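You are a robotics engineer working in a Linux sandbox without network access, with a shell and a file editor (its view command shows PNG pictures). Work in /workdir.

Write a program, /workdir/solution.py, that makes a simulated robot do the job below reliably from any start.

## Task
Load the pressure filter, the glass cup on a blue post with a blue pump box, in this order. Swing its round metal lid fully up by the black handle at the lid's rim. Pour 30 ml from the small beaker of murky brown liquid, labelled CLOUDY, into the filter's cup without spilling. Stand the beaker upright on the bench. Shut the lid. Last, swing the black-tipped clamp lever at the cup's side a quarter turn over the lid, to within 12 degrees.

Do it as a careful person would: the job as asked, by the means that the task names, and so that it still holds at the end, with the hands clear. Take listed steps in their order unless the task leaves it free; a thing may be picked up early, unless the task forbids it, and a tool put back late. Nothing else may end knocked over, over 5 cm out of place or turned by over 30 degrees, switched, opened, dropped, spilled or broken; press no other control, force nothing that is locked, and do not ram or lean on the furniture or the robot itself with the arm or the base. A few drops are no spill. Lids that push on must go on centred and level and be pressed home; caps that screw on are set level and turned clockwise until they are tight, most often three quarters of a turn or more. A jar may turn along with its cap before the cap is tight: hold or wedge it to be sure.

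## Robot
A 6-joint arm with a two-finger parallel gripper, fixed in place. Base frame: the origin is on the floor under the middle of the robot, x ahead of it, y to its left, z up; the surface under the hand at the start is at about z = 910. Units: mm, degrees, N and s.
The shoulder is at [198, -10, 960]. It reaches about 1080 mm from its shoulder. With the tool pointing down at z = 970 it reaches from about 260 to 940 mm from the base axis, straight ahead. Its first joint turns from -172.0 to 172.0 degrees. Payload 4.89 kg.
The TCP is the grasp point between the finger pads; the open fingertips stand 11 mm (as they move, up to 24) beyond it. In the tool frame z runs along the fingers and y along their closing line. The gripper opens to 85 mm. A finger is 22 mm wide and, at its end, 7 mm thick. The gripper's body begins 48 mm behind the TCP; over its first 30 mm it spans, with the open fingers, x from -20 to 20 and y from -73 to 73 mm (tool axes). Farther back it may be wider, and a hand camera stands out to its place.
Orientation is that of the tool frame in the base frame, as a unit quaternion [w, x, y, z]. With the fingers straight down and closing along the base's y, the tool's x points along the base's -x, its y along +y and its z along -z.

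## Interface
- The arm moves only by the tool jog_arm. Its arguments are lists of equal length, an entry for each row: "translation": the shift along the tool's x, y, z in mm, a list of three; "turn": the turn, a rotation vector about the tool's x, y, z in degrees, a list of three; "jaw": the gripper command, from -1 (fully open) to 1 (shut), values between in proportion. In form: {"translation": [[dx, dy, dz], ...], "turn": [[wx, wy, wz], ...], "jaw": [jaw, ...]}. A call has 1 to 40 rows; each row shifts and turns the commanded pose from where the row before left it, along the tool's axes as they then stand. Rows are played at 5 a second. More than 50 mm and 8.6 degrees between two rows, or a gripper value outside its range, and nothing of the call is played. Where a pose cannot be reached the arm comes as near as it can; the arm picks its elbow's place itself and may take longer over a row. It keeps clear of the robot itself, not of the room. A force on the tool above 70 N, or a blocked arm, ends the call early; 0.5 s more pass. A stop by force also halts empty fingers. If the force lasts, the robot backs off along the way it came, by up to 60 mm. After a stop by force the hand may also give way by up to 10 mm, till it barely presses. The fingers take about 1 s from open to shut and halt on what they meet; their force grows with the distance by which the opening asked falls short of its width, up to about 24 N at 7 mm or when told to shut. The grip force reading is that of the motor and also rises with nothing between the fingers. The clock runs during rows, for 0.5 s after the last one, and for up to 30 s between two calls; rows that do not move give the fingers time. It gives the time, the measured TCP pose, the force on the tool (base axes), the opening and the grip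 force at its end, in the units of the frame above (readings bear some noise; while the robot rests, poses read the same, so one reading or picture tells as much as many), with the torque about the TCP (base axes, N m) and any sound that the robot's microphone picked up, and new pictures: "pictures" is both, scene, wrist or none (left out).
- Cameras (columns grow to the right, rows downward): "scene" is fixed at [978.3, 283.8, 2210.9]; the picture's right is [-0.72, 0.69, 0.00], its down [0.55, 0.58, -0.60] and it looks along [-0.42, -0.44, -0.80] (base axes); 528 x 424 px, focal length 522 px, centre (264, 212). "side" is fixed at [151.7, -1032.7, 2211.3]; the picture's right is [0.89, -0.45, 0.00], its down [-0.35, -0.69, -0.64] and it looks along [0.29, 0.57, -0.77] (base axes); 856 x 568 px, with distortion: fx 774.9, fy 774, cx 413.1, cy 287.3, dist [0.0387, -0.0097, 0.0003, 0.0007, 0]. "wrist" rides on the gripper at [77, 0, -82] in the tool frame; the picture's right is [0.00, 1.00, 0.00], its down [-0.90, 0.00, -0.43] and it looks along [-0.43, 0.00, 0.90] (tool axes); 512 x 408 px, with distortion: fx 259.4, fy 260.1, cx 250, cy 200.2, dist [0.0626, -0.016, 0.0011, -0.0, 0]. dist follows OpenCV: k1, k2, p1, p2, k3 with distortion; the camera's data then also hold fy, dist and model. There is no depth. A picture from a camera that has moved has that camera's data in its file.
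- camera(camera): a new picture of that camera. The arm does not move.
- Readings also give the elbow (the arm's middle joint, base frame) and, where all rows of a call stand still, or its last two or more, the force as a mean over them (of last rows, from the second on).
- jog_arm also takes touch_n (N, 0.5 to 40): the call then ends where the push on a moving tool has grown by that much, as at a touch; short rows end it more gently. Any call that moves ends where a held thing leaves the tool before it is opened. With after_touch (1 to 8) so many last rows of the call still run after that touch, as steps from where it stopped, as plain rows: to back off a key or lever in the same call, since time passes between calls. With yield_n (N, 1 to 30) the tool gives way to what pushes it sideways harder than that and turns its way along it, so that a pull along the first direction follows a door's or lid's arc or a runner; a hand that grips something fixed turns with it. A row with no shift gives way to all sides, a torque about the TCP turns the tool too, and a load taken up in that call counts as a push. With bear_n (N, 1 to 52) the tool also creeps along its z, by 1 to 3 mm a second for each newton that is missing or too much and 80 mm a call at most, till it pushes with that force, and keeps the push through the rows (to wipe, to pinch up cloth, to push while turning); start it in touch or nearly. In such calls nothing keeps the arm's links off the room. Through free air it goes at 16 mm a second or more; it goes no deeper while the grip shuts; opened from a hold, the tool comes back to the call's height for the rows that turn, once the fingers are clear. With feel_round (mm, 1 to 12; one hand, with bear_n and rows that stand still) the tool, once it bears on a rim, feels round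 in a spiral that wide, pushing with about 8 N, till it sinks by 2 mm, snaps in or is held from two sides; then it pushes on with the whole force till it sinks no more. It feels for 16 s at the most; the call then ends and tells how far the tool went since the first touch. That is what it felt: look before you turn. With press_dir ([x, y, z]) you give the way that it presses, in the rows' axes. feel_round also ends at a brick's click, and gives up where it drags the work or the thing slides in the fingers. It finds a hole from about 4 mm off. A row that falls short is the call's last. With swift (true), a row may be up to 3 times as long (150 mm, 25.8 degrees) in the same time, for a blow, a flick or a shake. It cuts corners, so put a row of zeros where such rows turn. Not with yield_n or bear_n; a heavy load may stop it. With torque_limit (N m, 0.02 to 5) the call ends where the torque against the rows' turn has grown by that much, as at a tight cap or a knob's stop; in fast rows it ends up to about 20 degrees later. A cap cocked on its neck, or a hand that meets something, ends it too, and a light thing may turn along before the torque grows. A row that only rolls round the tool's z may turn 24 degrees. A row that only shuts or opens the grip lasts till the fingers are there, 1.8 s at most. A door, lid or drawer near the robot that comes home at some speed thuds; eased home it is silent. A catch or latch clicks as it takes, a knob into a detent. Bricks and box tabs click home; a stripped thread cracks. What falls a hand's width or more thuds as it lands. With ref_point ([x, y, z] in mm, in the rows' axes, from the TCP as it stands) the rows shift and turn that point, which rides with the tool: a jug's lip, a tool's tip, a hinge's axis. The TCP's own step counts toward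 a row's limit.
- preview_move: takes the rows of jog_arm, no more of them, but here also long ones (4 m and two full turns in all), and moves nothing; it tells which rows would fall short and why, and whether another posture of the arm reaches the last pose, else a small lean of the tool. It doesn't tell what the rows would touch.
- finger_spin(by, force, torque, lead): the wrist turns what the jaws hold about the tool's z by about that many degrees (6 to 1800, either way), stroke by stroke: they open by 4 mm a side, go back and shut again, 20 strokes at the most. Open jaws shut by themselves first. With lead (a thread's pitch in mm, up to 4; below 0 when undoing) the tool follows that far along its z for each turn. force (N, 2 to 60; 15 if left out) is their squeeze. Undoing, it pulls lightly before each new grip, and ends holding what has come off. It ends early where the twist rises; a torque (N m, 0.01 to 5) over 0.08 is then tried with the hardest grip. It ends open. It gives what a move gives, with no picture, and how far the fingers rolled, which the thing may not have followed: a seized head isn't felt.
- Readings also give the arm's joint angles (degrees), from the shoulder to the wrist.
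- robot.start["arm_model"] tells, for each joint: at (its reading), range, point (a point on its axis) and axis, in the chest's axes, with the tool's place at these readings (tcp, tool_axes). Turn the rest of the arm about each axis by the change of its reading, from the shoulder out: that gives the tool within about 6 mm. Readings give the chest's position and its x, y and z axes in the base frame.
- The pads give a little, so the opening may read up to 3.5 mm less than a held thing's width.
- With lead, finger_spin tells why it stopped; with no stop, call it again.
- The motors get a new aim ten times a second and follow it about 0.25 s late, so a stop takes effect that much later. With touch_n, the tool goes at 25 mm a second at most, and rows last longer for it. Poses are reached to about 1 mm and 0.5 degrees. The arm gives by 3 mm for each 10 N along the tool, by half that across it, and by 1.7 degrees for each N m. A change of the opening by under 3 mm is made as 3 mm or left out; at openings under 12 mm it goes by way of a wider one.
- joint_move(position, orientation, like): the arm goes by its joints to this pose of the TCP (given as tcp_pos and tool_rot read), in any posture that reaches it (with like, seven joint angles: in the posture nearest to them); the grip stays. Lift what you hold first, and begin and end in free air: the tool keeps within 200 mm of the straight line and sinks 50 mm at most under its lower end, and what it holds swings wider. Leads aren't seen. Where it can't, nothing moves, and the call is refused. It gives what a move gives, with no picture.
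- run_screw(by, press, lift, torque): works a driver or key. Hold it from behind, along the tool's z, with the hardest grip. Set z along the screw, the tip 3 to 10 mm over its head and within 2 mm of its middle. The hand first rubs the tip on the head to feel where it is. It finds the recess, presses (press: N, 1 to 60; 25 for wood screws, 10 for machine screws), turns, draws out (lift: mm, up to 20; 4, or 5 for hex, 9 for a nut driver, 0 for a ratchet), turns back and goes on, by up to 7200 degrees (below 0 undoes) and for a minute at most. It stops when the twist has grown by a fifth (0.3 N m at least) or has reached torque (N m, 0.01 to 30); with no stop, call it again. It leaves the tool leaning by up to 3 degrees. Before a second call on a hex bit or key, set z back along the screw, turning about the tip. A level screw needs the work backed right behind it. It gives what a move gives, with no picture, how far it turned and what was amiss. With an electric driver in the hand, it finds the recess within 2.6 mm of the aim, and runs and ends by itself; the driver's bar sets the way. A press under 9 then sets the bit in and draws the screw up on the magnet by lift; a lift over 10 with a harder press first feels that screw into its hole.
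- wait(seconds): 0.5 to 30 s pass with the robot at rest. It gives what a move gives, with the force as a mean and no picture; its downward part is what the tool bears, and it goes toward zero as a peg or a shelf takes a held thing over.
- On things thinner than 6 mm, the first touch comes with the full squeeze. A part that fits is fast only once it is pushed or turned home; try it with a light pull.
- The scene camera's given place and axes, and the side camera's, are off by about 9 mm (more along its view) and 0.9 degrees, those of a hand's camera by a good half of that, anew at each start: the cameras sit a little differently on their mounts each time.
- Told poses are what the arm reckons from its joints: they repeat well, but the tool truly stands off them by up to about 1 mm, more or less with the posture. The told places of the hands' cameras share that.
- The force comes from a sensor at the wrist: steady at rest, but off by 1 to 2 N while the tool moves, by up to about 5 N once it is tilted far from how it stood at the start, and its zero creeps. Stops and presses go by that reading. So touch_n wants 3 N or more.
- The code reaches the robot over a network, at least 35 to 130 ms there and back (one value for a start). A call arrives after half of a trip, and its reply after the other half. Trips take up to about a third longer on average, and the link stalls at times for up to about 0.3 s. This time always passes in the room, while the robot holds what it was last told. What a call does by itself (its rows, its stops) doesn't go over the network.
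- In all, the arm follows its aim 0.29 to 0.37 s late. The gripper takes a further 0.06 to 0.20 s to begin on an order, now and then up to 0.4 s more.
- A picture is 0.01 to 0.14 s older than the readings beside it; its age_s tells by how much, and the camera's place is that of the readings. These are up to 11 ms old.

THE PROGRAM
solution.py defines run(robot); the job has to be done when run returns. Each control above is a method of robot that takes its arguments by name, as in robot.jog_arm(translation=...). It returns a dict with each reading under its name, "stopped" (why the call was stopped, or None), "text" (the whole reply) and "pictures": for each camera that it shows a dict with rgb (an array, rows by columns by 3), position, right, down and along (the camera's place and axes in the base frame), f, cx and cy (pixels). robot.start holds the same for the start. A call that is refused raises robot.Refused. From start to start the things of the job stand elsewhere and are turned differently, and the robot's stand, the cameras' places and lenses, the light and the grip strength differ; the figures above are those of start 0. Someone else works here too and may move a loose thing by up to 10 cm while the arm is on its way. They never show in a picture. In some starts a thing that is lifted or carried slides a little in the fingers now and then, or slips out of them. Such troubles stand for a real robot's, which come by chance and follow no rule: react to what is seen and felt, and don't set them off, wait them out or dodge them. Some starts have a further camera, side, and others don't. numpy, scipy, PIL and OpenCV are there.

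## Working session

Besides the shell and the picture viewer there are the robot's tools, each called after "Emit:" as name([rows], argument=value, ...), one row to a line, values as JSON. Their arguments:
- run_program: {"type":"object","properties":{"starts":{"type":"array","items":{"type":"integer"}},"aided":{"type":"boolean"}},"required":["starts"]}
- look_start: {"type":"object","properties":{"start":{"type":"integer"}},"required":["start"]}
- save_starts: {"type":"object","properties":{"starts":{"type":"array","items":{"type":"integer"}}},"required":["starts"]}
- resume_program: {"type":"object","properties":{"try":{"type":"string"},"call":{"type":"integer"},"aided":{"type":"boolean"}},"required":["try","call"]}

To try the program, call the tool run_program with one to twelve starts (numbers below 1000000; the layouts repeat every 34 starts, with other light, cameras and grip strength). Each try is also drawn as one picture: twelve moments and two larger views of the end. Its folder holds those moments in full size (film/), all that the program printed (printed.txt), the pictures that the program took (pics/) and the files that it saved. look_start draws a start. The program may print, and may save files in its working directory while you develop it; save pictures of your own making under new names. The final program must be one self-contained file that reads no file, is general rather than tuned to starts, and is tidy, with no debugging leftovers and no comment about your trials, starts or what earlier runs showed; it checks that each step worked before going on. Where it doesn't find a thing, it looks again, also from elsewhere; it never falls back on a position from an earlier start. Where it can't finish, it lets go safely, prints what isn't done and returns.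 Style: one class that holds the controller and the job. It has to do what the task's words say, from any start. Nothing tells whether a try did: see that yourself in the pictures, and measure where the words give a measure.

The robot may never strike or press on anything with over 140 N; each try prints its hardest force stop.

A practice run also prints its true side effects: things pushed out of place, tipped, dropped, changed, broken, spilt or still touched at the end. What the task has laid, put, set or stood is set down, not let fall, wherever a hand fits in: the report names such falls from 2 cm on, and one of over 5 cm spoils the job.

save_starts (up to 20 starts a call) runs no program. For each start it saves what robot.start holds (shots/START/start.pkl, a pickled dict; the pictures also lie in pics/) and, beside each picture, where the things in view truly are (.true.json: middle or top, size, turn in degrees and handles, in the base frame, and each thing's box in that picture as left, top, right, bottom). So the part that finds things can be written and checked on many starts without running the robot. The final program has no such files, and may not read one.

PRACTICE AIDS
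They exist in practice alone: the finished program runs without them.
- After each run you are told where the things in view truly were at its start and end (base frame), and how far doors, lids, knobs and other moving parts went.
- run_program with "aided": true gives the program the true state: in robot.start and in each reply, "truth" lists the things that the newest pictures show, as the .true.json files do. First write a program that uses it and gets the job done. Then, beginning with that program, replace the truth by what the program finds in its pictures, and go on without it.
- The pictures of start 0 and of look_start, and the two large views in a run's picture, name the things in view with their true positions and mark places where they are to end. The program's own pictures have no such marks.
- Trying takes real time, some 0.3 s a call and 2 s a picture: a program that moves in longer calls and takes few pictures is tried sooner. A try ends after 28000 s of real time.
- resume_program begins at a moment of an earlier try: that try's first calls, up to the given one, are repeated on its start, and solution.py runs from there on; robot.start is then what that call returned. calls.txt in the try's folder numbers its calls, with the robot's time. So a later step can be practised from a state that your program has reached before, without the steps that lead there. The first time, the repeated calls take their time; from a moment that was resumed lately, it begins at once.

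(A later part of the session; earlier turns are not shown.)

```bash
cd /workdir && wc -l p_*.py && cat p_0head.py p_1model.py
```

```text
  225 p_0head.py
  120 p_1model.py
  300 p_2class.py
  317 p_3beaker.py
  160 p_4job.py
  125 p_arm.py
   57 p_dev.py
 1304 total
"""Load the pressure filter: open its lid, pour in 30 ml from the beaker, shut and clamp it.

Units are mm, degrees, N and ml.  A pose is a 4 x 4 matrix.  The filter's frame has its origin on
the bench under the middle of the cup, x towards the lid's hinge, y towards the pump box and z up.
"""
import cv2
import numpy as np
from scipy.spatial.transform import Rotation


def pose(shift=(0, 0, 0), turn=(0, 0, 0)):
    """The pose with this position and rotation vector."""
    matrix = np.eye(4)
    matrix[:3, :3] = Rotation.from_rotvec(np.array(turn, float), degrees=True).as_matrix()
    matrix[:3, 3] = shift
    return matrix


def turn_of(matrix):
    """The rotation vector of a pose."""
    return Rotation.from_matrix(matrix[:3, :3]).as_rotvec(degrees=True)


def about(point, turn):
    """The motion that turns about an axis through this point."""
    return pose(point, turn) @ pose(-np.array(point, float))


def apply(matrix, points):
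    return np.asarray(points, float) @ matrix[:3, :3].T + matrix[:3, 3]


def apply_each(matrices, points):
    return points @ matrices[:, :3, :3].transpose(0, 2, 1) + matrices[:, None, :3, 3]


def unit(vectors):
    return vectors / np.maximum(np.linalg.norm(vectors, axis=-1, keepdims=True), 1e-9)


def hand(point, heading, pitch, roll=0.0):
    """The tool at a point, pointing `pitch` below level; with no roll its camera is underneath."""
    return (pose(point, (0, 0, heading)) @ pose(turn=(0, 90 + pitch, 0))
            @ pose(turn=(0, 0, roll)))


def circle(radius, height, count=48):
    """Points and tangents of a level circle about the z axis."""
    angle = np.linspace(0, 2 * np.pi, count, endpoint=False)
    cos, sin, zero = np.cos(angle), np.sin(angle), np.zeros(count)
    return np.c_[radius * cos, radius * sin, zero + height], np.c_[-sin, cos, zero]


def box(low, high, rounding=0.0, look=None):
    """A solid is a box, swollen by `radius` in its own x and y and by `rounding` all round."""
    low, high = np.array(low, float), np.array(high, float)
    return dict(pose=pose((low + high) / 2), half=(high - low) / 2 - rounding, radius=0.0,
                rounding=rounding, look=look)


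def drum(x, y, bottom, top, radius, look=None):
    return dict(pose=pose((x, y, (bottom + top) / 2)), half=np.array([0, 0, (top - bottom) / 2]),
                radius=radius, rounding=0.0, look=look)


def rod(start, end, radius, look=None):
    start, end = np.array(start, float), np.array(end, float)
    frame = pose((start + end) / 2)
    frame[:3, :3] = Rotation.align_vectors([end - start], [[0, 0, 1]])[0].as_matrix()
    return dict(pose=frame, half=np.array([0, 0, np.linalg.norm(end - start) / 2]), radius=0.0,
                rounding=radius, look=look)


def moved(matrix, solids):
    return [dict(solid, pose=matrix @ solid["pose"]) for solid in solids]


def distance(points, solids):
    """The signed distance from each point to the nearest of the solids."""
    nearest = np.full(points.shape[:-1], np.inf)
    for solid in solids:
        over = np.abs((points - solid["pose"][:3, 3]) @ solid["pose"][:3, :3]) - solid["half"]
        x, y, z = over[..., 0], over[..., 1], over[..., 2]
        flat = (np.hypot(np.maximum(x, 0), np.maximum(y, 0)) + np.minimum(np.maximum(x, y), 0)
                - solid["radius"])
        full = np.hypot(np.maximum(flat, 0), np.maximum(z, 0)) + np.minimum(np.maximum(flat, z), 0)
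        nearest = np.minimum(nearest, full - solid["rounding"])
    return nearest


def hidden(points, eye, solids):
    """Which of the points have a solid between them and the eye."""
    steps = np.r_[np.arange(1.5, 20, 1.5), np.arange(20, 260, 4)]
    towards = unit(eye - points)
    return distance(points[:, None] + towards[:, None] * steps[:, None], solids).min(1) < -0.3


def outline(solids, eye, spacing=4.0):
    """The visible edges of the solids that have a look: points, outward directions and looks."""
    found = []
    for solid in (s for s in solids if s["look"]):
        half, frame, lines = solid["half"], solid["pose"], []
        for axis in np.flatnonzero(half > 0):
            count = int(np.clip(2 * half[axis] / spacing, 2, 16))
            along = np.eye(3)[axis]
            run = np.linspace(-1, 1, 2 * count + 1)[1::2, None] * along * half[axis]
            corners = {tuple(half * (1 - along) * np.roll([0, a, b], axis) + 0.0)
                       for a in (-1, 1) for b in (-1, 1)}
            lines += [(run + corner, np.tile(along, (count, 1)),
                       solid["radius"] + solid["rounding"]) for corner in corners]
        if solid["radius"]:
            lines += [(*circle(solid["radius"], z), 0.0) for z in (-half[2], half[2])]
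        for points, tangents, radius in lines:
            points, tangents = apply(frame, points), tangents @ frame[:3, :3].T
            sight = points - eye
            across = unit(np.cross(tangents, sight))
            reach = np.linalg.norm(np.cross(tangents, sight), axis=1, keepdims=True)
            lean = radius / np.maximum(reach, radius + 1)
            back = unit(np.cross(tangents, across))
            for side in (-1, 1):
                out = side * across * np.sqrt(1 - lean ** 2) + back * lean
                rim = points + radius * out
                free = ~hidden(rim + out, eye, solids) & (distance(rim + out, solids) > 0.3)
                free &= ~hidden(rim + 0.1 * out, eye, solids)
                found += [(p, o, solid["look"]) for p, o in zip(rim[free], out[free])]
    points, outward, looks = zip(*found) if found else ((), (), ())
    return np.reshape(points, (-1, 3)), np.reshape(outward, (-1, 3)), np.array(looks, str)


def project(view, eye, points):
    """The pixels of the points for this picture's lens at the pose `eye`; NaN behind it."""
    local = (np.asarray(points, float) - eye[:3, 3]) @ eye[:3, :3]
    depth = np.where(local[..., 2] > 1, local[..., 2], np.nan)
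    x, y = local[..., 0] / depth, local[..., 1] / depth
    k1, k2, p1, p2, k3 = view["dist"]
    r2 = np.minimum(x * x + y * y, 3.0)
    gain = 1 + r2 * (k1 + r2 * (k2 + r2 * k3))
    return np.stack([x * gain + 2 * p1 * x * y + p2 * (r2 + 2 * x * x),
                     y * gain + p1 * (r2 + 2 * y * y) + 2 * p2 * x * y],
                    -1) * view["focal"] + view["centre"]


def sample(image, pixels):
    """The image's values at the pixels; NaN outside it."""
    flat = np.nan_to_num(pixels.reshape(-1, 2), nan=-9.0).clip(-9, 9999).astype(np.float32)
    count = len(flat)
    flat = np.pad(flat, ((0, 1024 - count % 1024), (0, 0))).reshape(-1, 1024, 2)
    values = cv2.remap(image, flat, None, cv2.INTER_LINEAR, borderValue=(np.nan,) * 4)
    return values.reshape(-1, *image.shape[2:])[:count].reshape(pixels.shape[:-1] + image.shape[2:])


def ray_to_level(view, eye, pixel, height):
    """Where the line of sight through a pixel meets a level plane; None if it points upward."""
    ideal = cv2.undistortPoints(((pixel - view["centre"]) / view["focal"]).reshape(1, 1, 2),
                                np.eye(3), view["dist"]).ravel()
    ray = eye[:3, :3] @ np.r_[ideal, 1]
    return eye[:3, 3] + ray * (height - eye[2, 3]) / ray[2] if ray[2] < -0.1 else None


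def make_view(picture):
    """A picture with its lens, its camera's pose and a map of how well each pixel has each look."""
    eye = pose(picture["position"])
    eye[:3, :3] = Rotation.from_matrix(
        np.array([picture["right"], picture["down"], picture["along"]]).T).as_matrix()
    rgb = cv2.GaussianBlur(picture["rgb"].astype(np.float32), (0, 0), 0.7)
    log = np.log(rgb + 10)
    tint = log - log.mean(2, keepdims=True)
    lit = (rgb.min(2) > 50) & (rgb.max(2) < 245)
    plain = tint[lit] if lit.sum() > 500 else tint.reshape(-1, 3)
    cast = np.median(plain, 0)
    for _ in range(3):
        off = np.linalg.norm(plain - cast, axis=1)
        cast = np.median(plain[off <= np.quantile(off, 0.5)], 0)
    red, green, blue = np.moveaxis(tint - cast, 2, 0)
    grey = rgb.mean(2)
    level = np.median(grey[lit]) if lit.any() else 100.0
    maps = dict(blue=np.minimum((blue - red - 0.2) / 0.2, (blue - green) / 0.06),
                green=(np.minimum(green - red, green - blue) - 0.1) / 0.12,
                dark=(0.6 - grey / level) / 0.2,
                brown=np.min([(red - blue - 0.05) / 0.1, (0.65 - red + blue) / 0.1, (red - green + 0.04) / 0.04,
                              (green - blue - 0.01) / 0.04, (1.25 - grey / level) / 0.25], 0))
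    strokes = np.tanh((cv2.GaussianBlur(log.mean(2), (0, 0), 2.5) - log.mean(2)) / 0.12)
    return dict(rgb=rgb, grey=grey, log=log, strokes=strokes, eye=eye,
                maps={look: values.clip(0, 1).astype(np.float32) for look, values in maps.items()},
                focal=np.array([picture["f"], picture.get("fy") or picture["f"]], float),
                centre=np.array([picture["cx"], picture["cy"]]) - 0.5,
                dist=np.zeros(5) if picture.get("dist") is None else np.array(picture["dist"], float))


def band_contrast(grey):
    """How much a pale or dark band stands out; the last axis holds five samples across it."""
    middle, sides = grey[..., 1:4].mean(-1), grey[..., ::4]
    return np.abs(middle - sides.mean(-1)) - 0.35 * np.abs(sides[..., 0] - sides[..., 1])


def across_band(half_width):
    """Where those samples lie, in pixels from the middle of a band."""
    return half_width[..., None] * np.array([-1, -0.6, 0, 0.6, 1]) + np.array([-1.7, 0, 0, 0, 1.7])


def snap_to_edges(view, eye, points, outward, looks, reach):
    """Search across each edge for its look: which are in view and found, their pixels and normals."""
    pixels = project(view, eye, points)
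    per_mm = (project(view, eye, points + 0.2 * outward) - pixels) / 0.2
    normals, offsets = unit(per_mm), np.arange(-reach, reach + 0.01, 0.5)

    def profile(image, taps):
        along = offsets[:, None] + taps[..., None, :]
        return sample(image, pixels[:, None, None] + normals[:, None, None] * along[..., None])

    if np.all(looks == "ring"):
        response = band_contrast(profile(view["grey"], across_band(1.1 * np.linalg.norm(per_mm, axis=1))))
    else:
        rise = np.diff(profile(view["rgb"], np.array([-1.0, 1.0])), axis=2)[:, :, 0]
        responses = dict(dark=rise.mean(2), pale=-rise.mean(2), blue=rise[..., 0] - rise[..., 2],
                         green=(rise[..., 0] + rise[..., 2]) / 2 - rise[..., 1] + 0.2 * rise.mean(2))
        response = np.select([looks[:, None] == look for look in responses], list(responses.values()),
                             np.abs(rise).mean(2))
    seen = np.isfinite(response).all(1)
    response = np.nan_to_num(response)
    best = np.argmax(response * np.exp(-0.5 * (offsets / reach) ** 2), 1).clip(1, len(offsets) - 2)
    before, peak, after = (response[np.arange(len(best)), best + k] for k in (-1, 0, 1))
    bend = np.maximum(2 * peak - before - after, 1e-3)
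    shift = offsets[best] + 0.25 * ((after - before) / bend).clip(-2, 2)
    return seen, seen & (peak > 6), pixels + normals * shift[:, None], normals


# The shapes of the apparatus.  A look says how an edge shows in a picture.
HINGE, LID_SWING = np.array([68.0, 0, 240]), 100.0
BAR = np.array([-57.7, 0, 264.3])
KNOB, CLAMP_SWING = np.array([0, -63.1, 262.0]), 90.0
CUP_RIM = 229.0
LID = [drum(0, 0, 230.4, 240, 49.7, "any"), rod(BAR - (0, 16, 0), BAR + (0, 16, 0), 4.3, "dark"),
       box((43, -11, 236), (68, 11, 243))]
for hand_side in (-1, 1):
    LID += [rod((-39.9, 22 * hand_side, 240), (-53.1, 22 * hand_side, 258), 4.3, "dark"),
            rod((-53.1, 22 * hand_side, 258), BAR + (0, 16 * hand_side, 0), 4.3)]
CLAMP = [box((-17.3, -66.9, 250), (17.3, -59.3, 272.3), 2, "dark"), box((-29, -69, 242), (8, -57, 250))]
STAND = [box((-49.6, 62, 4), (98.4, 159.4, 114), 7, "blue"),
         box((58, -17.8, 4), (85.7, 17.8, 232.2), 3, "blue"),
         drum(0, 0, 176.3, 176.5, 37.9, "pale"), drum(0, 0, 156, 174, 54), drum(0, -63, 160, 245, 6),
         box((-8, -71, 158), (8, -50, 170)), rod((68, -23, 240), (68, 23, 240), 3),
         rod((60, 112, 112), (66, 100, 210), 5), rod((66, 100, 210), (70, 17, 215), 5),
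         box((-82, 118, 50), (-50, 133, 70)), box((-80, -79, 0), (121, 170, 4))]
CUP = [drum(0, 0, 174, CUP_RIM, 45)]
PRESS = [box((-130, -115, 0), (100, 115, 12.5), 2, "green"),
         box((-41, -99.5, 113), (80, 99.5, 131), 2, "green"), box((-5, -112, 335), (47, 112, 385)),
         drum(20, -88, 5, 360, 10.6, "any"), drum(20, 88, 5, 360, 10.6, "any"), drum(20, 0, 128, 160, 60),
         rod((-45, 0, 135), (-103, 0, 122), 6), drum(20, 0, 241, 275, 50), drum(20, 0, 270, 450, 20),
         drum(20, 0, 445, 470, 95), drum(-60, 0, 455, 535, 14)]
BENCH = [box((-290, -1100, -900), (330, 2600, 0))]
ROOM = [box((316, -1100, 0), (400, 2600, 1500)), box((265, -1100, 335), (316, 2600, 430)),
        box((235, -310, 440), (316, -190, 600)), box((30, 110, 635), (316, 2600, 1500)),
        box((-200, -1100, 0), (316, -340, 300)), box((-120, -1100, 0), (316, -400, 450)),
        box((-290, -340, 0), (316, -120, 150)), box((-290, 600, 0), (316, 2600, 45)),
        box((-230, 780, 0), (316, 2600, 420))]
MAST = [drum(-90, -170, 700, 1500, 35), drum(-70, -170, 1480, 1600, 115)]
UNSEEN = [box((-140, 320, 0), (316, 2600, 560))]
BEAKER_HEIGHT, BEAKER_RIM, BEAKER_WIDTH = 71.8, 27.5, 53.0
BENCH_HEIGHT = 910.0
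BORE, FLOOR = 24.7, 5.0
# The label's word, the scale's lines and its numbers: from and to (degrees), height and half height.
PRINT = ([(-81, -15, 42, 2.8)] + [(0, (28, 16)[k % 2], 5.1 + 5.22 * k, 0) for k in range(1, 11)]
         + [(42, 58, 5.1 + 10.44 * k, 2.2) for k in range(1, 6)])
DOSE, SHORTFALL, FLOW_LAG = 30.0, 3.0, 1.8
GRIPS = [(45, 43.0), (50, 39.5), (55, 35.0), (60, 30.0)]
GRIP_OPENING, APPROACH, LIFT, LONGEST_SLIDE = 72.0, 70.0, 32.0, 26.0
CAMERA = np.array([77.0, 0, -82])
MOUNT_SPREAD = [5, 5, 5, 0.6, 0.6, 0.6]


def filter_solids(lid=0.0, clamp=0.0):
    return (STAND + moved(about(HINGE, (0, lid, 0)), LID) + moved(about(KNOB, (0, 0, -clamp)), CLAMP))


def hand_balls(opening):
    """Balls (x, y, z, radius) in the tool's frame that cover the gripper and its camera."""
    half = opening / 2
    tip = np.interp(opening, [0, 30, 50, 70, 85], [24, 23, 20.5, 16, 11])
    elbow = np.interp(opening, [0, 50, 85], [50, 57, 62])
    balls = [(0, 0, -70, 24), (0, 0, -100, 39), (0, 0, -125, 41), (-50, 0, -85, 21),
             (-50, 0, -110, 21), (84, 0, -97, 26), (58, 0, -112, 16)]
    for side in (-1, 1):
        balls += [(x, side * (half + 3.5), tip - back, 4.5) for x in (-7, 7) for back in (4, 12, 22, 32)]
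        balls += [(0, side * (half + 11), tip - 28, 9), (0, side * (half + 14), tip - 45, 14),
                  (0, side * (half + 14 + elbow) / 2, tip / 2 - 58, 15), (0, side * elbow, -78, 14),
                  (0, side * 30, -72, 22), (0, side * 38, -95, 18)]
    return np.array(balls, float)


def between(start, end, step=20.0, turn=4.0):
    """Poses along the straight way from one pose to another, without the first."""
    swing = turn_of(np.linalg.inv(start) @ end)
    shift = end[:3, 3] - start[:3, 3]
    count = int(np.ceil(max(np.linalg.norm(shift) / step, np.linalg.norm(swing) / turn, 1e-6)))
    return [pose(shift * part) @ start @ pose(turn=swing * part)
            for part in np.arange(1, count + 1) / count]


def densify(poses, step=20.0, turn=4.0):
    return [poses[0]] + [each for start, end in zip(poses, poses[1:])
                         for each in between(start, end, step, turn)]


def beaker_rings(count):
    """Points and tangents of the beaker's rim and foot, which show as pale or grey bands."""
    rim, foot = circle(BEAKER_RIM, BEAKER_HEIGHT, count), circle(25.9, 2.0, count)
    return np.r_[rim[0], foot[0]], np.r_[rim[1], foot[1]]


def rings_in_sight(points, eye):
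    """The whole rim can be seen, but only the near side of the foot."""
    return (points[:, 2] > 10) | (unit(eye[..., :2]) @ points[:, :2].T > 10)


def beaker_edges(eye):
    points, tangents = beaker_rings(64)
    shown = rings_in_sight(points, eye)
    return points[shown], unit(np.cross(tangents, points - eye))[shown], np.full(shown.sum(), "ring")


def print_spots(margin, step):
    """Spots (angle, height) that cover the beaker's print, and which of them lie on thin lines."""
    parts = [np.mgrid[start - 2 * margin:end + 2 * margin + 0.01:2.2 * step,
                      height - half - margin:height + half + margin + 0.01:step].reshape(2, -1).T
             for start, end, height, half in PRINT]
    return np.concatenate(parts), np.repeat([half == 0 for *_, half in PRINT], [len(part) for part in parts])


def on_wall(spots):
    angle, radius = np.radians(spots[..., 0]), BEAKER_WIDTH / 2
    return np.stack([radius * np.cos(angle), radius * np.sin(angle), spots[..., 1]], -1)


def facing(points, eye):
    """How squarely the beaker's wall faces the eye at these points; below 0 on its far side."""
    return (unit(eye - points) * points)[..., :2].sum(-1) / (BEAKER_WIDTH / 2)


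def brimful_tilt(volume):
    """The tilt at which the beaker holds just this much."""
    x, tilts = np.linspace(-BORE, BORE, 200), np.arange(40, 89.0, 0.5)
    depths = BEAKER_HEIGHT - FLOOR - np.outer(np.tan(np.radians(tilts)), BORE - x)
    volumes = np.maximum(depths, 0) @ (2 * np.sqrt(BORE ** 2 - x ** 2)) * (x[1] - x[0]) / 1000
    return np.interp(-volume, -volumes, tilts)
```

```bash
cd /workdir && cat p_2class.py p_arm.py
```

```text
class Trouble(Exception):
    """A step could not be done."""


class LostHold(Trouble):
    """The beaker has left the fingers, or slid so far in them that it must be gripped anew."""


class FilterLoader:
    """The controller and the job."""

    def __init__(self, robot):
        self.robot = robot
        self.frame = pose((0, 0, BENCH_HEIGHT))
        self.mount = np.zeros(6)
        self.opening = 85.0
        self.fixed, self.apparatus = [], []
        self.lid = self.clamp = 0.0
        self.beaker = None
        self.held = self.gripped = self.pattern = None
        self.filled, self.poured = None, 0.0
        self.note(robot.start)
        self.tool_in_camera = np.linalg.inv(make_view(robot.start["pictures"]["wrist"])["eye"]) @ self.tool_in_base
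        self.read_arm_model()

    # Readings and motion

    def note(self, reply):
        self.reply = reply
        w, x, y, z = reply["tool_rot"]
        self.tool_in_base = pose(reply["tcp_pos"], Rotation.from_quat([x, y, z, w]).as_rotvec(degrees=True))
        return reply

    @property
    def tool(self):
        return np.linalg.inv(self.frame) @ self.tool_in_base

    @property
    def force(self):
        return self.frame[:3, :3].T @ self.reply["contact_force"]

    def rows(self, poses):
        """The arguments that lead the tool from where it is through the poses, a row to each."""
        steps = [np.linalg.inv(a) @ b for a, b in zip([self.tool] + poses, poses)]
        return dict(translation=[step[:3, 3].tolist() for step in steps],
                    turn=[turn_of(step).tolist() for step in steps],
                    jaw=[1 - 2 * self.opening / 85] * len(steps))

    def play(self, poses, **options):
        """Run through the poses; False if the arm was stopped or fell short."""
        for first in range(0, len(poses), 40):
            chunk = list(poses[first:first + 40])
            self.note(self.robot.jog_arm(**self.rows(chunk), **options))
            if self.held is not None:
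                self.feel_grip()
            miss = np.linalg.inv(self.tool) @ chunk[-1]
            if (self.reply["stopped"] or np.linalg.norm(miss[:3, 3]) > 15
                    or np.linalg.norm(turn_of(miss)) > 5):
                return False
        return True

    def feel_grip(self):
        """Make sure that the beaker still holds the fingers apart."""
        if self.reply["stopped"]:
            self.note(dict(self.robot.wait(seconds=0.5), stopped=self.reply["stopped"]))
        if self.reply["width"] < BEAKER_WIDTH - 6:
            self.beaker, self.held = (self.tool @ self.held)[:3, 3] * (1, 1, 0), None
            raise LostHold("the beaker slipped out of the fingers")

    def glide(self, corners, step=40.0, turn=6.5, **options):
        """Go straight from corner to corner, starting and stopping softly on each leg."""
        poses, start = [], self.tool
        for end in corners:
            swing, shift = turn_of(np.linalg.inv(start) @ end), end[:3, 3] - start[:3, 3]
            count = int(max(np.linalg.norm(shift) / step, np.linalg.norm(swing) / turn)) + 3
            speeds = np.minimum(np.minimum(np.arange(count), np.arange(count)[::-1]) + 0.6, 2.1)
            poses += [pose(shift * part) @ start @ pose(turn=swing * part)
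                      for part in np.cumsum(speeds) / speeds.sum()]
            start = end
        return self.play(poses, **options)

    def passable(self, corners):
        """Whether the robot's own preview lets the arm go straight from corner to corner."""
        return "would fall short" not in self.robot.preview_move(**self.rows(corners))["text"]

    def set_jaws(self, opening):
        """Drive the fingers to an opening and tell the one that they reach."""
        self.opening = opening
        self.play([self.tool] * 4)
        return self.reply["width"]

    # The arm's shape, and ways that keep it clear

#ARM
    # Seeing

    def picture(self):
        """A new view of the hand's camera."""
        view = make_view(self.robot.camera(camera="wrist")["pictures"]["wrist"])
        return dict(view, tool=view["eye"] @ self.tool_in_camera, opening=self.reply["width"])

    def eye(self, view, mount=None):
        """The camera's pose in the filter's frame; the hand's camera is set right by its mount."""
        mount = self.mount if mount is None else mount
        told = np.linalg.inv(self.frame) @ view["eye"]
        return told @ pose(mount[:3], mount[3:]) if "tool" in view else told

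    def behind_hand(self, view, points):
        """Which of the points the gripper hides in this view."""
        if "tool" not in view:
            return np.zeros(points.shape[:-1], bool)
        eye = self.eye(view)
        if "cover" not in view:
            balls = hand_balls(view["opening"])
            balls = balls[balls[:, 2] > -72]
            centres = apply(self.hand_in(view), balls[:, :3])
            sizes = view["focal"][0] * balls[:, 3] / np.linalg.norm(centres - eye[:3, 3], axis=1)
            view["cover"] = np.zeros(view["rgb"].shape[:2], np.float32)
            for pixel, size in zip(project(view, eye, centres), sizes):
                cv2.circle(view["cover"], [int(k) for k in pixel], int(size + 9), 1.0, -1)
        return ~(sample(view["cover"], project(view, eye, points)) < 0.5)

    @staticmethod
    def viewpoint(target, heading, pitch, reach):
        """The tool's pose from which its camera has the target in the picture's free upper half."""
        return hand(target, heading, pitch) @ pose(-CAMERA - reach * np.array([-0.26, 0, 0.966]))

    def look_at(self, target, choices):
        """A view from the first (heading, pitch, reach) that the arm can take, or None."""
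        for choice in choices:
            goal = self.viewpoint(target, *choice)
            if self.clearance([goal], self.obstacles())[0] > 12 and self.travel(goal):
                return self.picture()
        return None

    def fit(self, views, edges, place, spread, reaches, calibrate=False):
        """Fit a model's edges to views.

        `edges(eye)` gives them in the model's frame and `place(values)` the model's pose, with the
        values expected to lie within `spread` of zero.  Returns that pose and the share of the
        edges in sight that it explains.  With `calibrate` the camera's mount is fitted as well.
        """
        count = len(spread)
        spread = np.r_[spread, MOUNT_SPREAD if calibrate else []]
        values = np.r_[np.zeros(count), self.mount if calibrate else []]

        def eyes(values):
            back = np.linalg.inv(place(values[:count]))
            return [back @ self.eye(view, values[count:] if calibrate else None) for view in views]

        def misses(values):
            return np.concatenate([
                ((project(view, eye, points) - pixels) * normals).sum(1)
                for view, eye, (points, pixels, normals) in zip(views, eyes(values), matches)])

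        for reach in reaches:
            matches, in_sight = [], 0
            for view, eye in zip(views, eyes(values)):
                points, outward, looks = edges(eye[:3, 3])
                seen, found, pixels, normals = snap_to_edges(view, eye, points, outward, looks, reach)
                free = ~self.behind_hand(view, apply(place(values[:count]), points))
                matches.append((points[found & free], pixels[found & free], normals[found & free]))
                in_sight += np.sum(seen & free)
            if sum(len(match[0]) for match in matches) < 8:
                return place(values[:count]), 0.0
            for _ in range(4):
                miss = misses(values)
                slopes = np.array([(misses(values + step) - miss) / 0.01
                                   for step in 0.01 * np.eye(len(values))]).T
                weights = 0.3 / (1 + (miss / max(0.25 * reach, 0.7)) ** 2)
                values = values - np.linalg.solve(
                    slopes.T @ (slopes * weights[:, None]) + np.diag(spread ** -2.0),
                    slopes.T @ (weights * miss) + values / spread ** 2)
        if calibrate:
            self.mount = values[count:]
        return place(values[:count]), np.sum(np.abs(misses(values)) < 1.2) / in_sight

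    def match_colours(self, views, solids, place, shifts):
        """For each shift of a model at a place, how well its coloured outlines show in the views."""
        scores = np.zeros(len(shifts))
        for view in views:
            eye = self.eye(view)
            points, outward, looks = outline(solids, apply(np.linalg.inv(place), eye[:3, 3]), 8)
            for look in set(looks) & set(view["maps"]):
                rim, out = points[looks == look], outward[looks == look]
                width = 3.5 if look == "dark" else 7.0
                inner, outer = (apply(place, rim + k * width * out) + shifts[:, None] for k in (-1, 1))
                contrast = (sample(view["maps"][look], project(view, eye, inner))
                            - sample(view["maps"][look], project(view, eye, outer)))
                scores += np.nan_to_num(contrast * ~self.behind_hand(view, outer)).mean(1)
        return scores / len(views)

    def patches(self, view, look, height, least_area):
        """The places, at a height, and areas of the patches of one colour that aren't the arm."""
        eye, mask = self.eye(view), (view["maps"][look] > 0.5).astype(np.uint8)
        _, _, (centres,), radii = self.arm([self.tool])
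        for pixel, reach, radius in zip(project(view, eye, centres),
                                        np.linalg.norm(centres - eye[:3, 3], axis=1), radii):
            if np.isfinite(pixel).all() and reach > 300:
                size = view["focal"][0] * (radius + 35) / reach
                cv2.circle(mask, [int(k) for k in pixel], int(size), 0, -1)
        _, _, stats, middles = cv2.connectedComponentsWithStats(mask)
        found = []
        for pixels, middle in zip(stats[1:, cv2.CC_STAT_AREA], middles[1:]):
            spot = ray_to_level(view, eye, middle, height) if pixels > 30 else None
            if spot is not None:
                area = pixels * (np.linalg.norm(spot - eye[:3, 3]) / view["focal"][0]) ** 2
                if area > least_area and 300 < np.linalg.norm(apply(self.frame, spot)[:2]) < 1250:
                    found.append((spot, area))
        return sorted(found, key=lambda patch: -patch[1])

    def match_model(self, views, solids, anchor, spot, headings, span):
        """The best pose and score of a model whose anchor point lies near a spot."""
        steps = np.arange(-span, span + 1, 5.0)
        shifts = np.array([(x, y, 0) for x in steps for y in steps])
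        best = (None, -1.0)
        for heading in headings:
            place = pose((*spot[:2], 0), (0, 0, heading)) @ pose((-anchor[0], -anchor[1], 0))
            scores = self.match_colours(views, solids, place, shifts)
            if scores.max() > best[1]:
                best = (pose(shifts[scores.argmax()]) @ place, scores.max())
        return best

    # Finding the apparatus

    def survey(self, bearing):
        """Look out from high up and close to the robot, in the base frame's direction `bearing`."""
        here = self.tool[:3, 3]
        bearings = np.linspace(np.degrees(np.arctan2(here[1], here[0])), bearing, 4)
        for radius in range(400, 580, 30):
            radii = np.linspace(np.hypot(*here[:2]), radius, 4)
            corners = [pose(turn=(0, 0, b)) @ hand((r, 0, 500), 0, 72) for b, r in zip(bearings, radii)]
            corners = corners[1:] if abs(bearings[-1] - bearings[0]) > 50 else corners[-1:]
            if self.passable(corners):
                if not self.glide(corners) and self.reply["stopped"]:
                    raise Trouble(f"the arm was stopped on the way to its lookout ({self.reply['stopped']})")
                break
        return self.picture()

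    def find_filter(self):
        """Set the frame on the filter and calibrate the hand's camera on it."""
        hints = [patch for picture in self.robot.start["pictures"].values()
                 for patch in self.patches(make_view(picture), "blue", 70, 5000)]
        hints.sort(key=lambda hint: -sum(np.linalg.norm(hint[0] - other[0]) < 120 for other in hints))
        bearings = [np.degrees(np.arctan2(spot[1], spot[0])) for spot, _ in hints[:1]]
        solids = filter_solids()
        for bearing in bearings + [0, 40, -40, 80, -80]:
            view = self.survey(bearing - 8)
            for spot, _ in self.patches(view, "blue", 80, 4000)[:3]:
                place, score = self.match_model([view], solids, (24, 110), spot, range(0, 360, 10), 40)
                if score < 0.5:
                    continue
                place, share = self.fit([view], lambda eye: outline(solids, eye),
                                        lambda v: place @ pose((v[0], v[1], 0), (0, 0, v[2])),
                                        [15, 15, 8], (8, 5, 3))
                if share > 0.4:
                    self.frame = self.frame @ place
                    self.fixed = BENCH + ROOM + UNSEEN
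                    self.views = [view]
                    return self.calibrate()
        raise Trouble("the pressure filter was not found")

    def find_press(self):
        """Measure the green press, the filter's tall neighbour; till then its side is kept free."""
        for y in (300, 420, 180):
            view = self.look_over(y)
            for spot, _ in [] if view is None else self.patches(view, "green", 20, 5000)[:2]:
                place, score = self.match_model([view], PRESS, (-30, 0), spot, [0], 100)
                if score < 0.2:
                    continue
                place, share = self.fit([view], lambda eye: outline(PRESS, eye),
                                        lambda v: place @ pose((v[0], v[1], 0)), [10, 10], (6, 3))
                if share > 0.35:
                    self.apparatus = moved(place, PRESS)
                    self.fixed = BENCH + ROOM + self.apparatus
                    return
        raise Trouble("the bench beside the filter could not be made out")

    def look_over(self, y):
        """A view down on a stretch of the bench from above its front edge, or None."""
        for x, height, pitch in ((-215, 380, 80), (-260, 360, 72), (-320, 340, 65)):
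            if self.travel(hand((x, y, height), 0, pitch)):
                return self.picture()
        return None

    def calibrate(self):
        """Fit the filter's frame and the camera's mount to close views from several sides."""
        solids = filter_solids()
        for heading, pitch, reach in ((0, 68, 250), (-40, 50, 230), (0, 35, 225), (45, 50, 220)):
            view = self.look_at((0, 0, 225), [(heading * k, pitch - d, reach) for k in (1, 0.6) for d in (0, 10, -10)])
            if view is not None:
                self.views.append(view)
                place, share = self.fit(self.views, lambda eye: outline(solids, eye),
                                        lambda v: pose(v[:3], (0, 0, v[3])), [10, 10, 3, 4],
                                        (12, 7, 4, 2.5), calibrate=True)
                self.frame = self.frame @ place
        if len(self.views) < 4 or share < 0.5:
            raise Trouble("the pressure filter could not be measured")
    def read_arm_model(self):
        """Keep the arm's lengths and its joints' limits."""
        model = self.robot.start["arm_model"]
        used = [i for i, axis in enumerate(model["axis"]) if np.any(axis)]
        foot, shoulder, elbow, wrist1, wrist2, _ = np.array(model["point"])[used]
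        side, along = np.array(model["axis"])[used[1]], np.array(model["tool_axes"])[2]
        self.foot = foot + self.robot.start["chest position"]
        self.limits = np.array(model["range"])[used]
        self.offsets = [(point - foot) @ side for point in (shoulder, elbow, wrist2)]
        self.lengths = [np.linalg.norm(np.cross(elbow - shoulder, side)), np.linalg.norm(wrist1 - elbow),
                        np.linalg.norm(np.cross(model["tcp"] - wrist2, along)), (model["tcp"] - wrist2) @ along]

    def arm(self, poses):
        """For each tool pose: whether it is in reach, the joint angles, and balls round the links."""
        poses = self.frame @ np.array(poses)
        upper, fore, link, tool = self.lengths
        up, along = np.array([0.0, 0, 1]), poses[:, :3, 2]
        wrist3 = poses[:, :3, 3] - tool * along
        x, y, _ = (wrist3 - self.foot).T
        swing = np.arctan2(y, x) - np.arcsin(np.minimum(self.offsets[2] / np.hypot(x, y), 1))
        out = np.c_[np.cos(swing), np.sin(swing), 0 * swing]
        side = np.cross(up, out)
        lead = unit(np.cross(along, side))
        wrist2 = wrist3 - link * lead
        forward, high = ((wrist2 - self.foot) * out).sum(1), wrist2[:, 2] - self.foot[2]
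        bend = np.arccos(((forward ** 2 + high ** 2 - upper ** 2 - fore ** 2) / (2 * upper * fore)).clip(-1, 1))
        lean = np.arctan2(forward, high) - np.arctan2(fore * np.sin(bend), upper + fore * np.cos(bend))
        joints = np.degrees(np.c_[
            swing, lean, bend, lean + bend + np.arctan2(lead[:, 2], (lead * out).sum(1)),
            np.arccos((side * along).sum(1)),
            np.arctan2((lead * poses[:, :3, 1]).sum(1), -(lead * poses[:, :3, 0]).sum(1))])
        spare = np.array([5, 5, 12, 5, 15, 5])
        fine = ((joints > self.limits[:, 0] + spare) & (joints < self.limits[:, 1] - spare)).all(1)
        fine &= (joints[:, 4] > 25) & (np.hypot(x, y) > 220)
        shoulder = self.foot + self.offsets[0] * side
        raised = shoulder + upper * (np.sin(lean)[:, None] * out + np.cos(lean)[:, None] * up)
        elbow = raised + (self.offsets[1] - self.offsets[0]) * side
        wrist1 = wrist2 + (self.offsets[1] - self.offsets[2]) * side
        spans = [(shoulder, raised, 8, 62), (elbow, wrist1, 10, 48), (wrist1 - 20 * side, wrist2, 5, 47),
                 (wrist2 - 20 * lead, wrist3, 5, 47), (wrist3 - 20 * along, wrist3 + 45 * along, 3, 46),
                 (wrist3 + 65 * along, wrist3 + 90 * along, 2, 43)]
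        centres = np.concatenate([np.linspace(a, b, count, axis=1) for a, b, count, _ in spans], 1)
        radii = np.concatenate([[radius] * count for _, _, count, radius in spans])
        return fine, joints, apply(np.linalg.inv(self.frame), centres), radii

    def obstacles(self, lid=True, beaker=True):
        """What the arm keeps clear of, if need be without the thing that it is to handle."""
        solids = self.fixed + CUP + STAND + moved(about(KNOB, (0, 0, -self.clamp)), CLAMP)
        if lid:
            solids += moved(about(HINGE, (0, self.lid, 0)), LID)
        if beaker and self.beaker is not None and self.held is None:
            solids += [drum(*self.beaker[:2], 0, BEAKER_HEIGHT, 28)]
        return solids

    def clearance(self, poses, solids, opening=None):
        """For each tool pose, the least gap of arm and hand; far below 0 if out of reach."""
        balls = hand_balls(self.opening if opening is None else opening)
        fine, _, centres, radii = self.arm(poses)
        centres = np.concatenate([centres, apply_each(np.array(poses), balls[:, :3])], 1)
        solids = solids + moved(np.linalg.inv(self.frame), MAST)
        gaps = (distance(centres, solids) - np.r_[radii + 3, balls[:, 3]]).min(1)
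        return np.where(fine, gaps, -999.0)

    def load_clearance(self, poses, solids, drop=0.0):
        """For each tool pose, the least gap of the beaker in the hand, even if it slides down by `drop`."""
        if self.held is None:
            return np.full(len(poses), 999.0)
        centres = np.concatenate([circle(22, height, 12)[0] for height in np.linspace(6 - drop, 67, 6)])
        return distance(apply_each(np.array(poses) @ self.held, centres), solids).min(1) - 6

    def route(self, start, goal, seed):
        """The corners of a clear way from one pose to another, or None; a load stays upright."""
        solids, random = self.obstacles(), np.random.default_rng(seed)

        def gaps(poses):
            return np.c_[self.clearance(poses, solids), self.load_clearance(poses, solids, LONGEST_SLIDE)]

        def clear(a, b):
            poses = np.array([a] + between(a, b, 10 if margin < 20 else 20, 3))
            wanted = np.full((len(poses), 2), float(margin))
            for end, gap in ends:
                away = np.linalg.norm(poses[:, :3, 3] - end[:3, 3], axis=1, keepdims=True)
                wanted = np.minimum(wanted, gap - np.maximum(0.2 * gap, 1) + 0.004 * margin * away)
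            return (np.abs(np.diff(self.arm(poses)[1], axis=0)).max() < 25
                    and np.all(gaps(poses[::-4]) >= wanted[::-4]) and np.all(gaps(poses) >= wanted))

        ends = list(zip((start, goal), gaps([start, goal])))
        for margin, rounds in ((28, 150), (14, 400), (7, 600)):
            if seed == 0 and clear(start, goal):
                return [goal]
            trees = [[start]], [[goal]]
            for attempt in range(rounds):
                tree, other = trees[attempt % 2], trees[1 - attempt % 2]
                branch = tree[random.integers(len(tree))]
                shift = random.normal((-0.5, 0, 0.6), 0.8) * random.choice([30, 60, 110])
                via = about(branch[-1][:3, 3], (0, 0, random.normal(0, 14))) @ branch[-1]
                via = pose(shift) @ via @ pose(turn=(0, random.normal(0, 8) if self.held is None else 0, 0))
                if not clear(branch[-1], via):
                    continue
                tree.append(branch + [via])
                near = sorted(other, key=lambda way: np.linalg.norm(way[-1][:3, 3] - via[:3, 3]))
                for way in near[:2] + other[:1]:
                    if clear(via, way[-1]):
                        corners = (tree[-1] + way[::-1])[::-1 if attempt % 2 else 1]
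                        kept = [0]
                        while kept[-1] < len(corners) - 1:
                            last = len(corners) - 1 - (seed > 0 and len(kept) == 1)
                            kept.append(next(k for k in range(last, kept[-1], -1)
                                             if k == kept[-1] + 1 or clear(corners[kept[-1]], corners[k])))
                        return [corners[k] for k in kept[1:]]
        return None

    def travel(self, goal):
        """Go to a pose by a clear way; False, with nothing moved, if there is none."""
        if self.clearance([goal], self.obstacles())[0] < 2:
            return False
        for seed in range(4):
            corners = self.route(self.tool, goal, seed)
            if corners is None:
                break
            if self.passable(corners):
                if not self.glide(corners, *(() if self.held is None else (28.0, 6.0))):
                    raise Trouble(f"the arm did not get through on its way ({self.reply['stopped']})")
                return True
        return False
```

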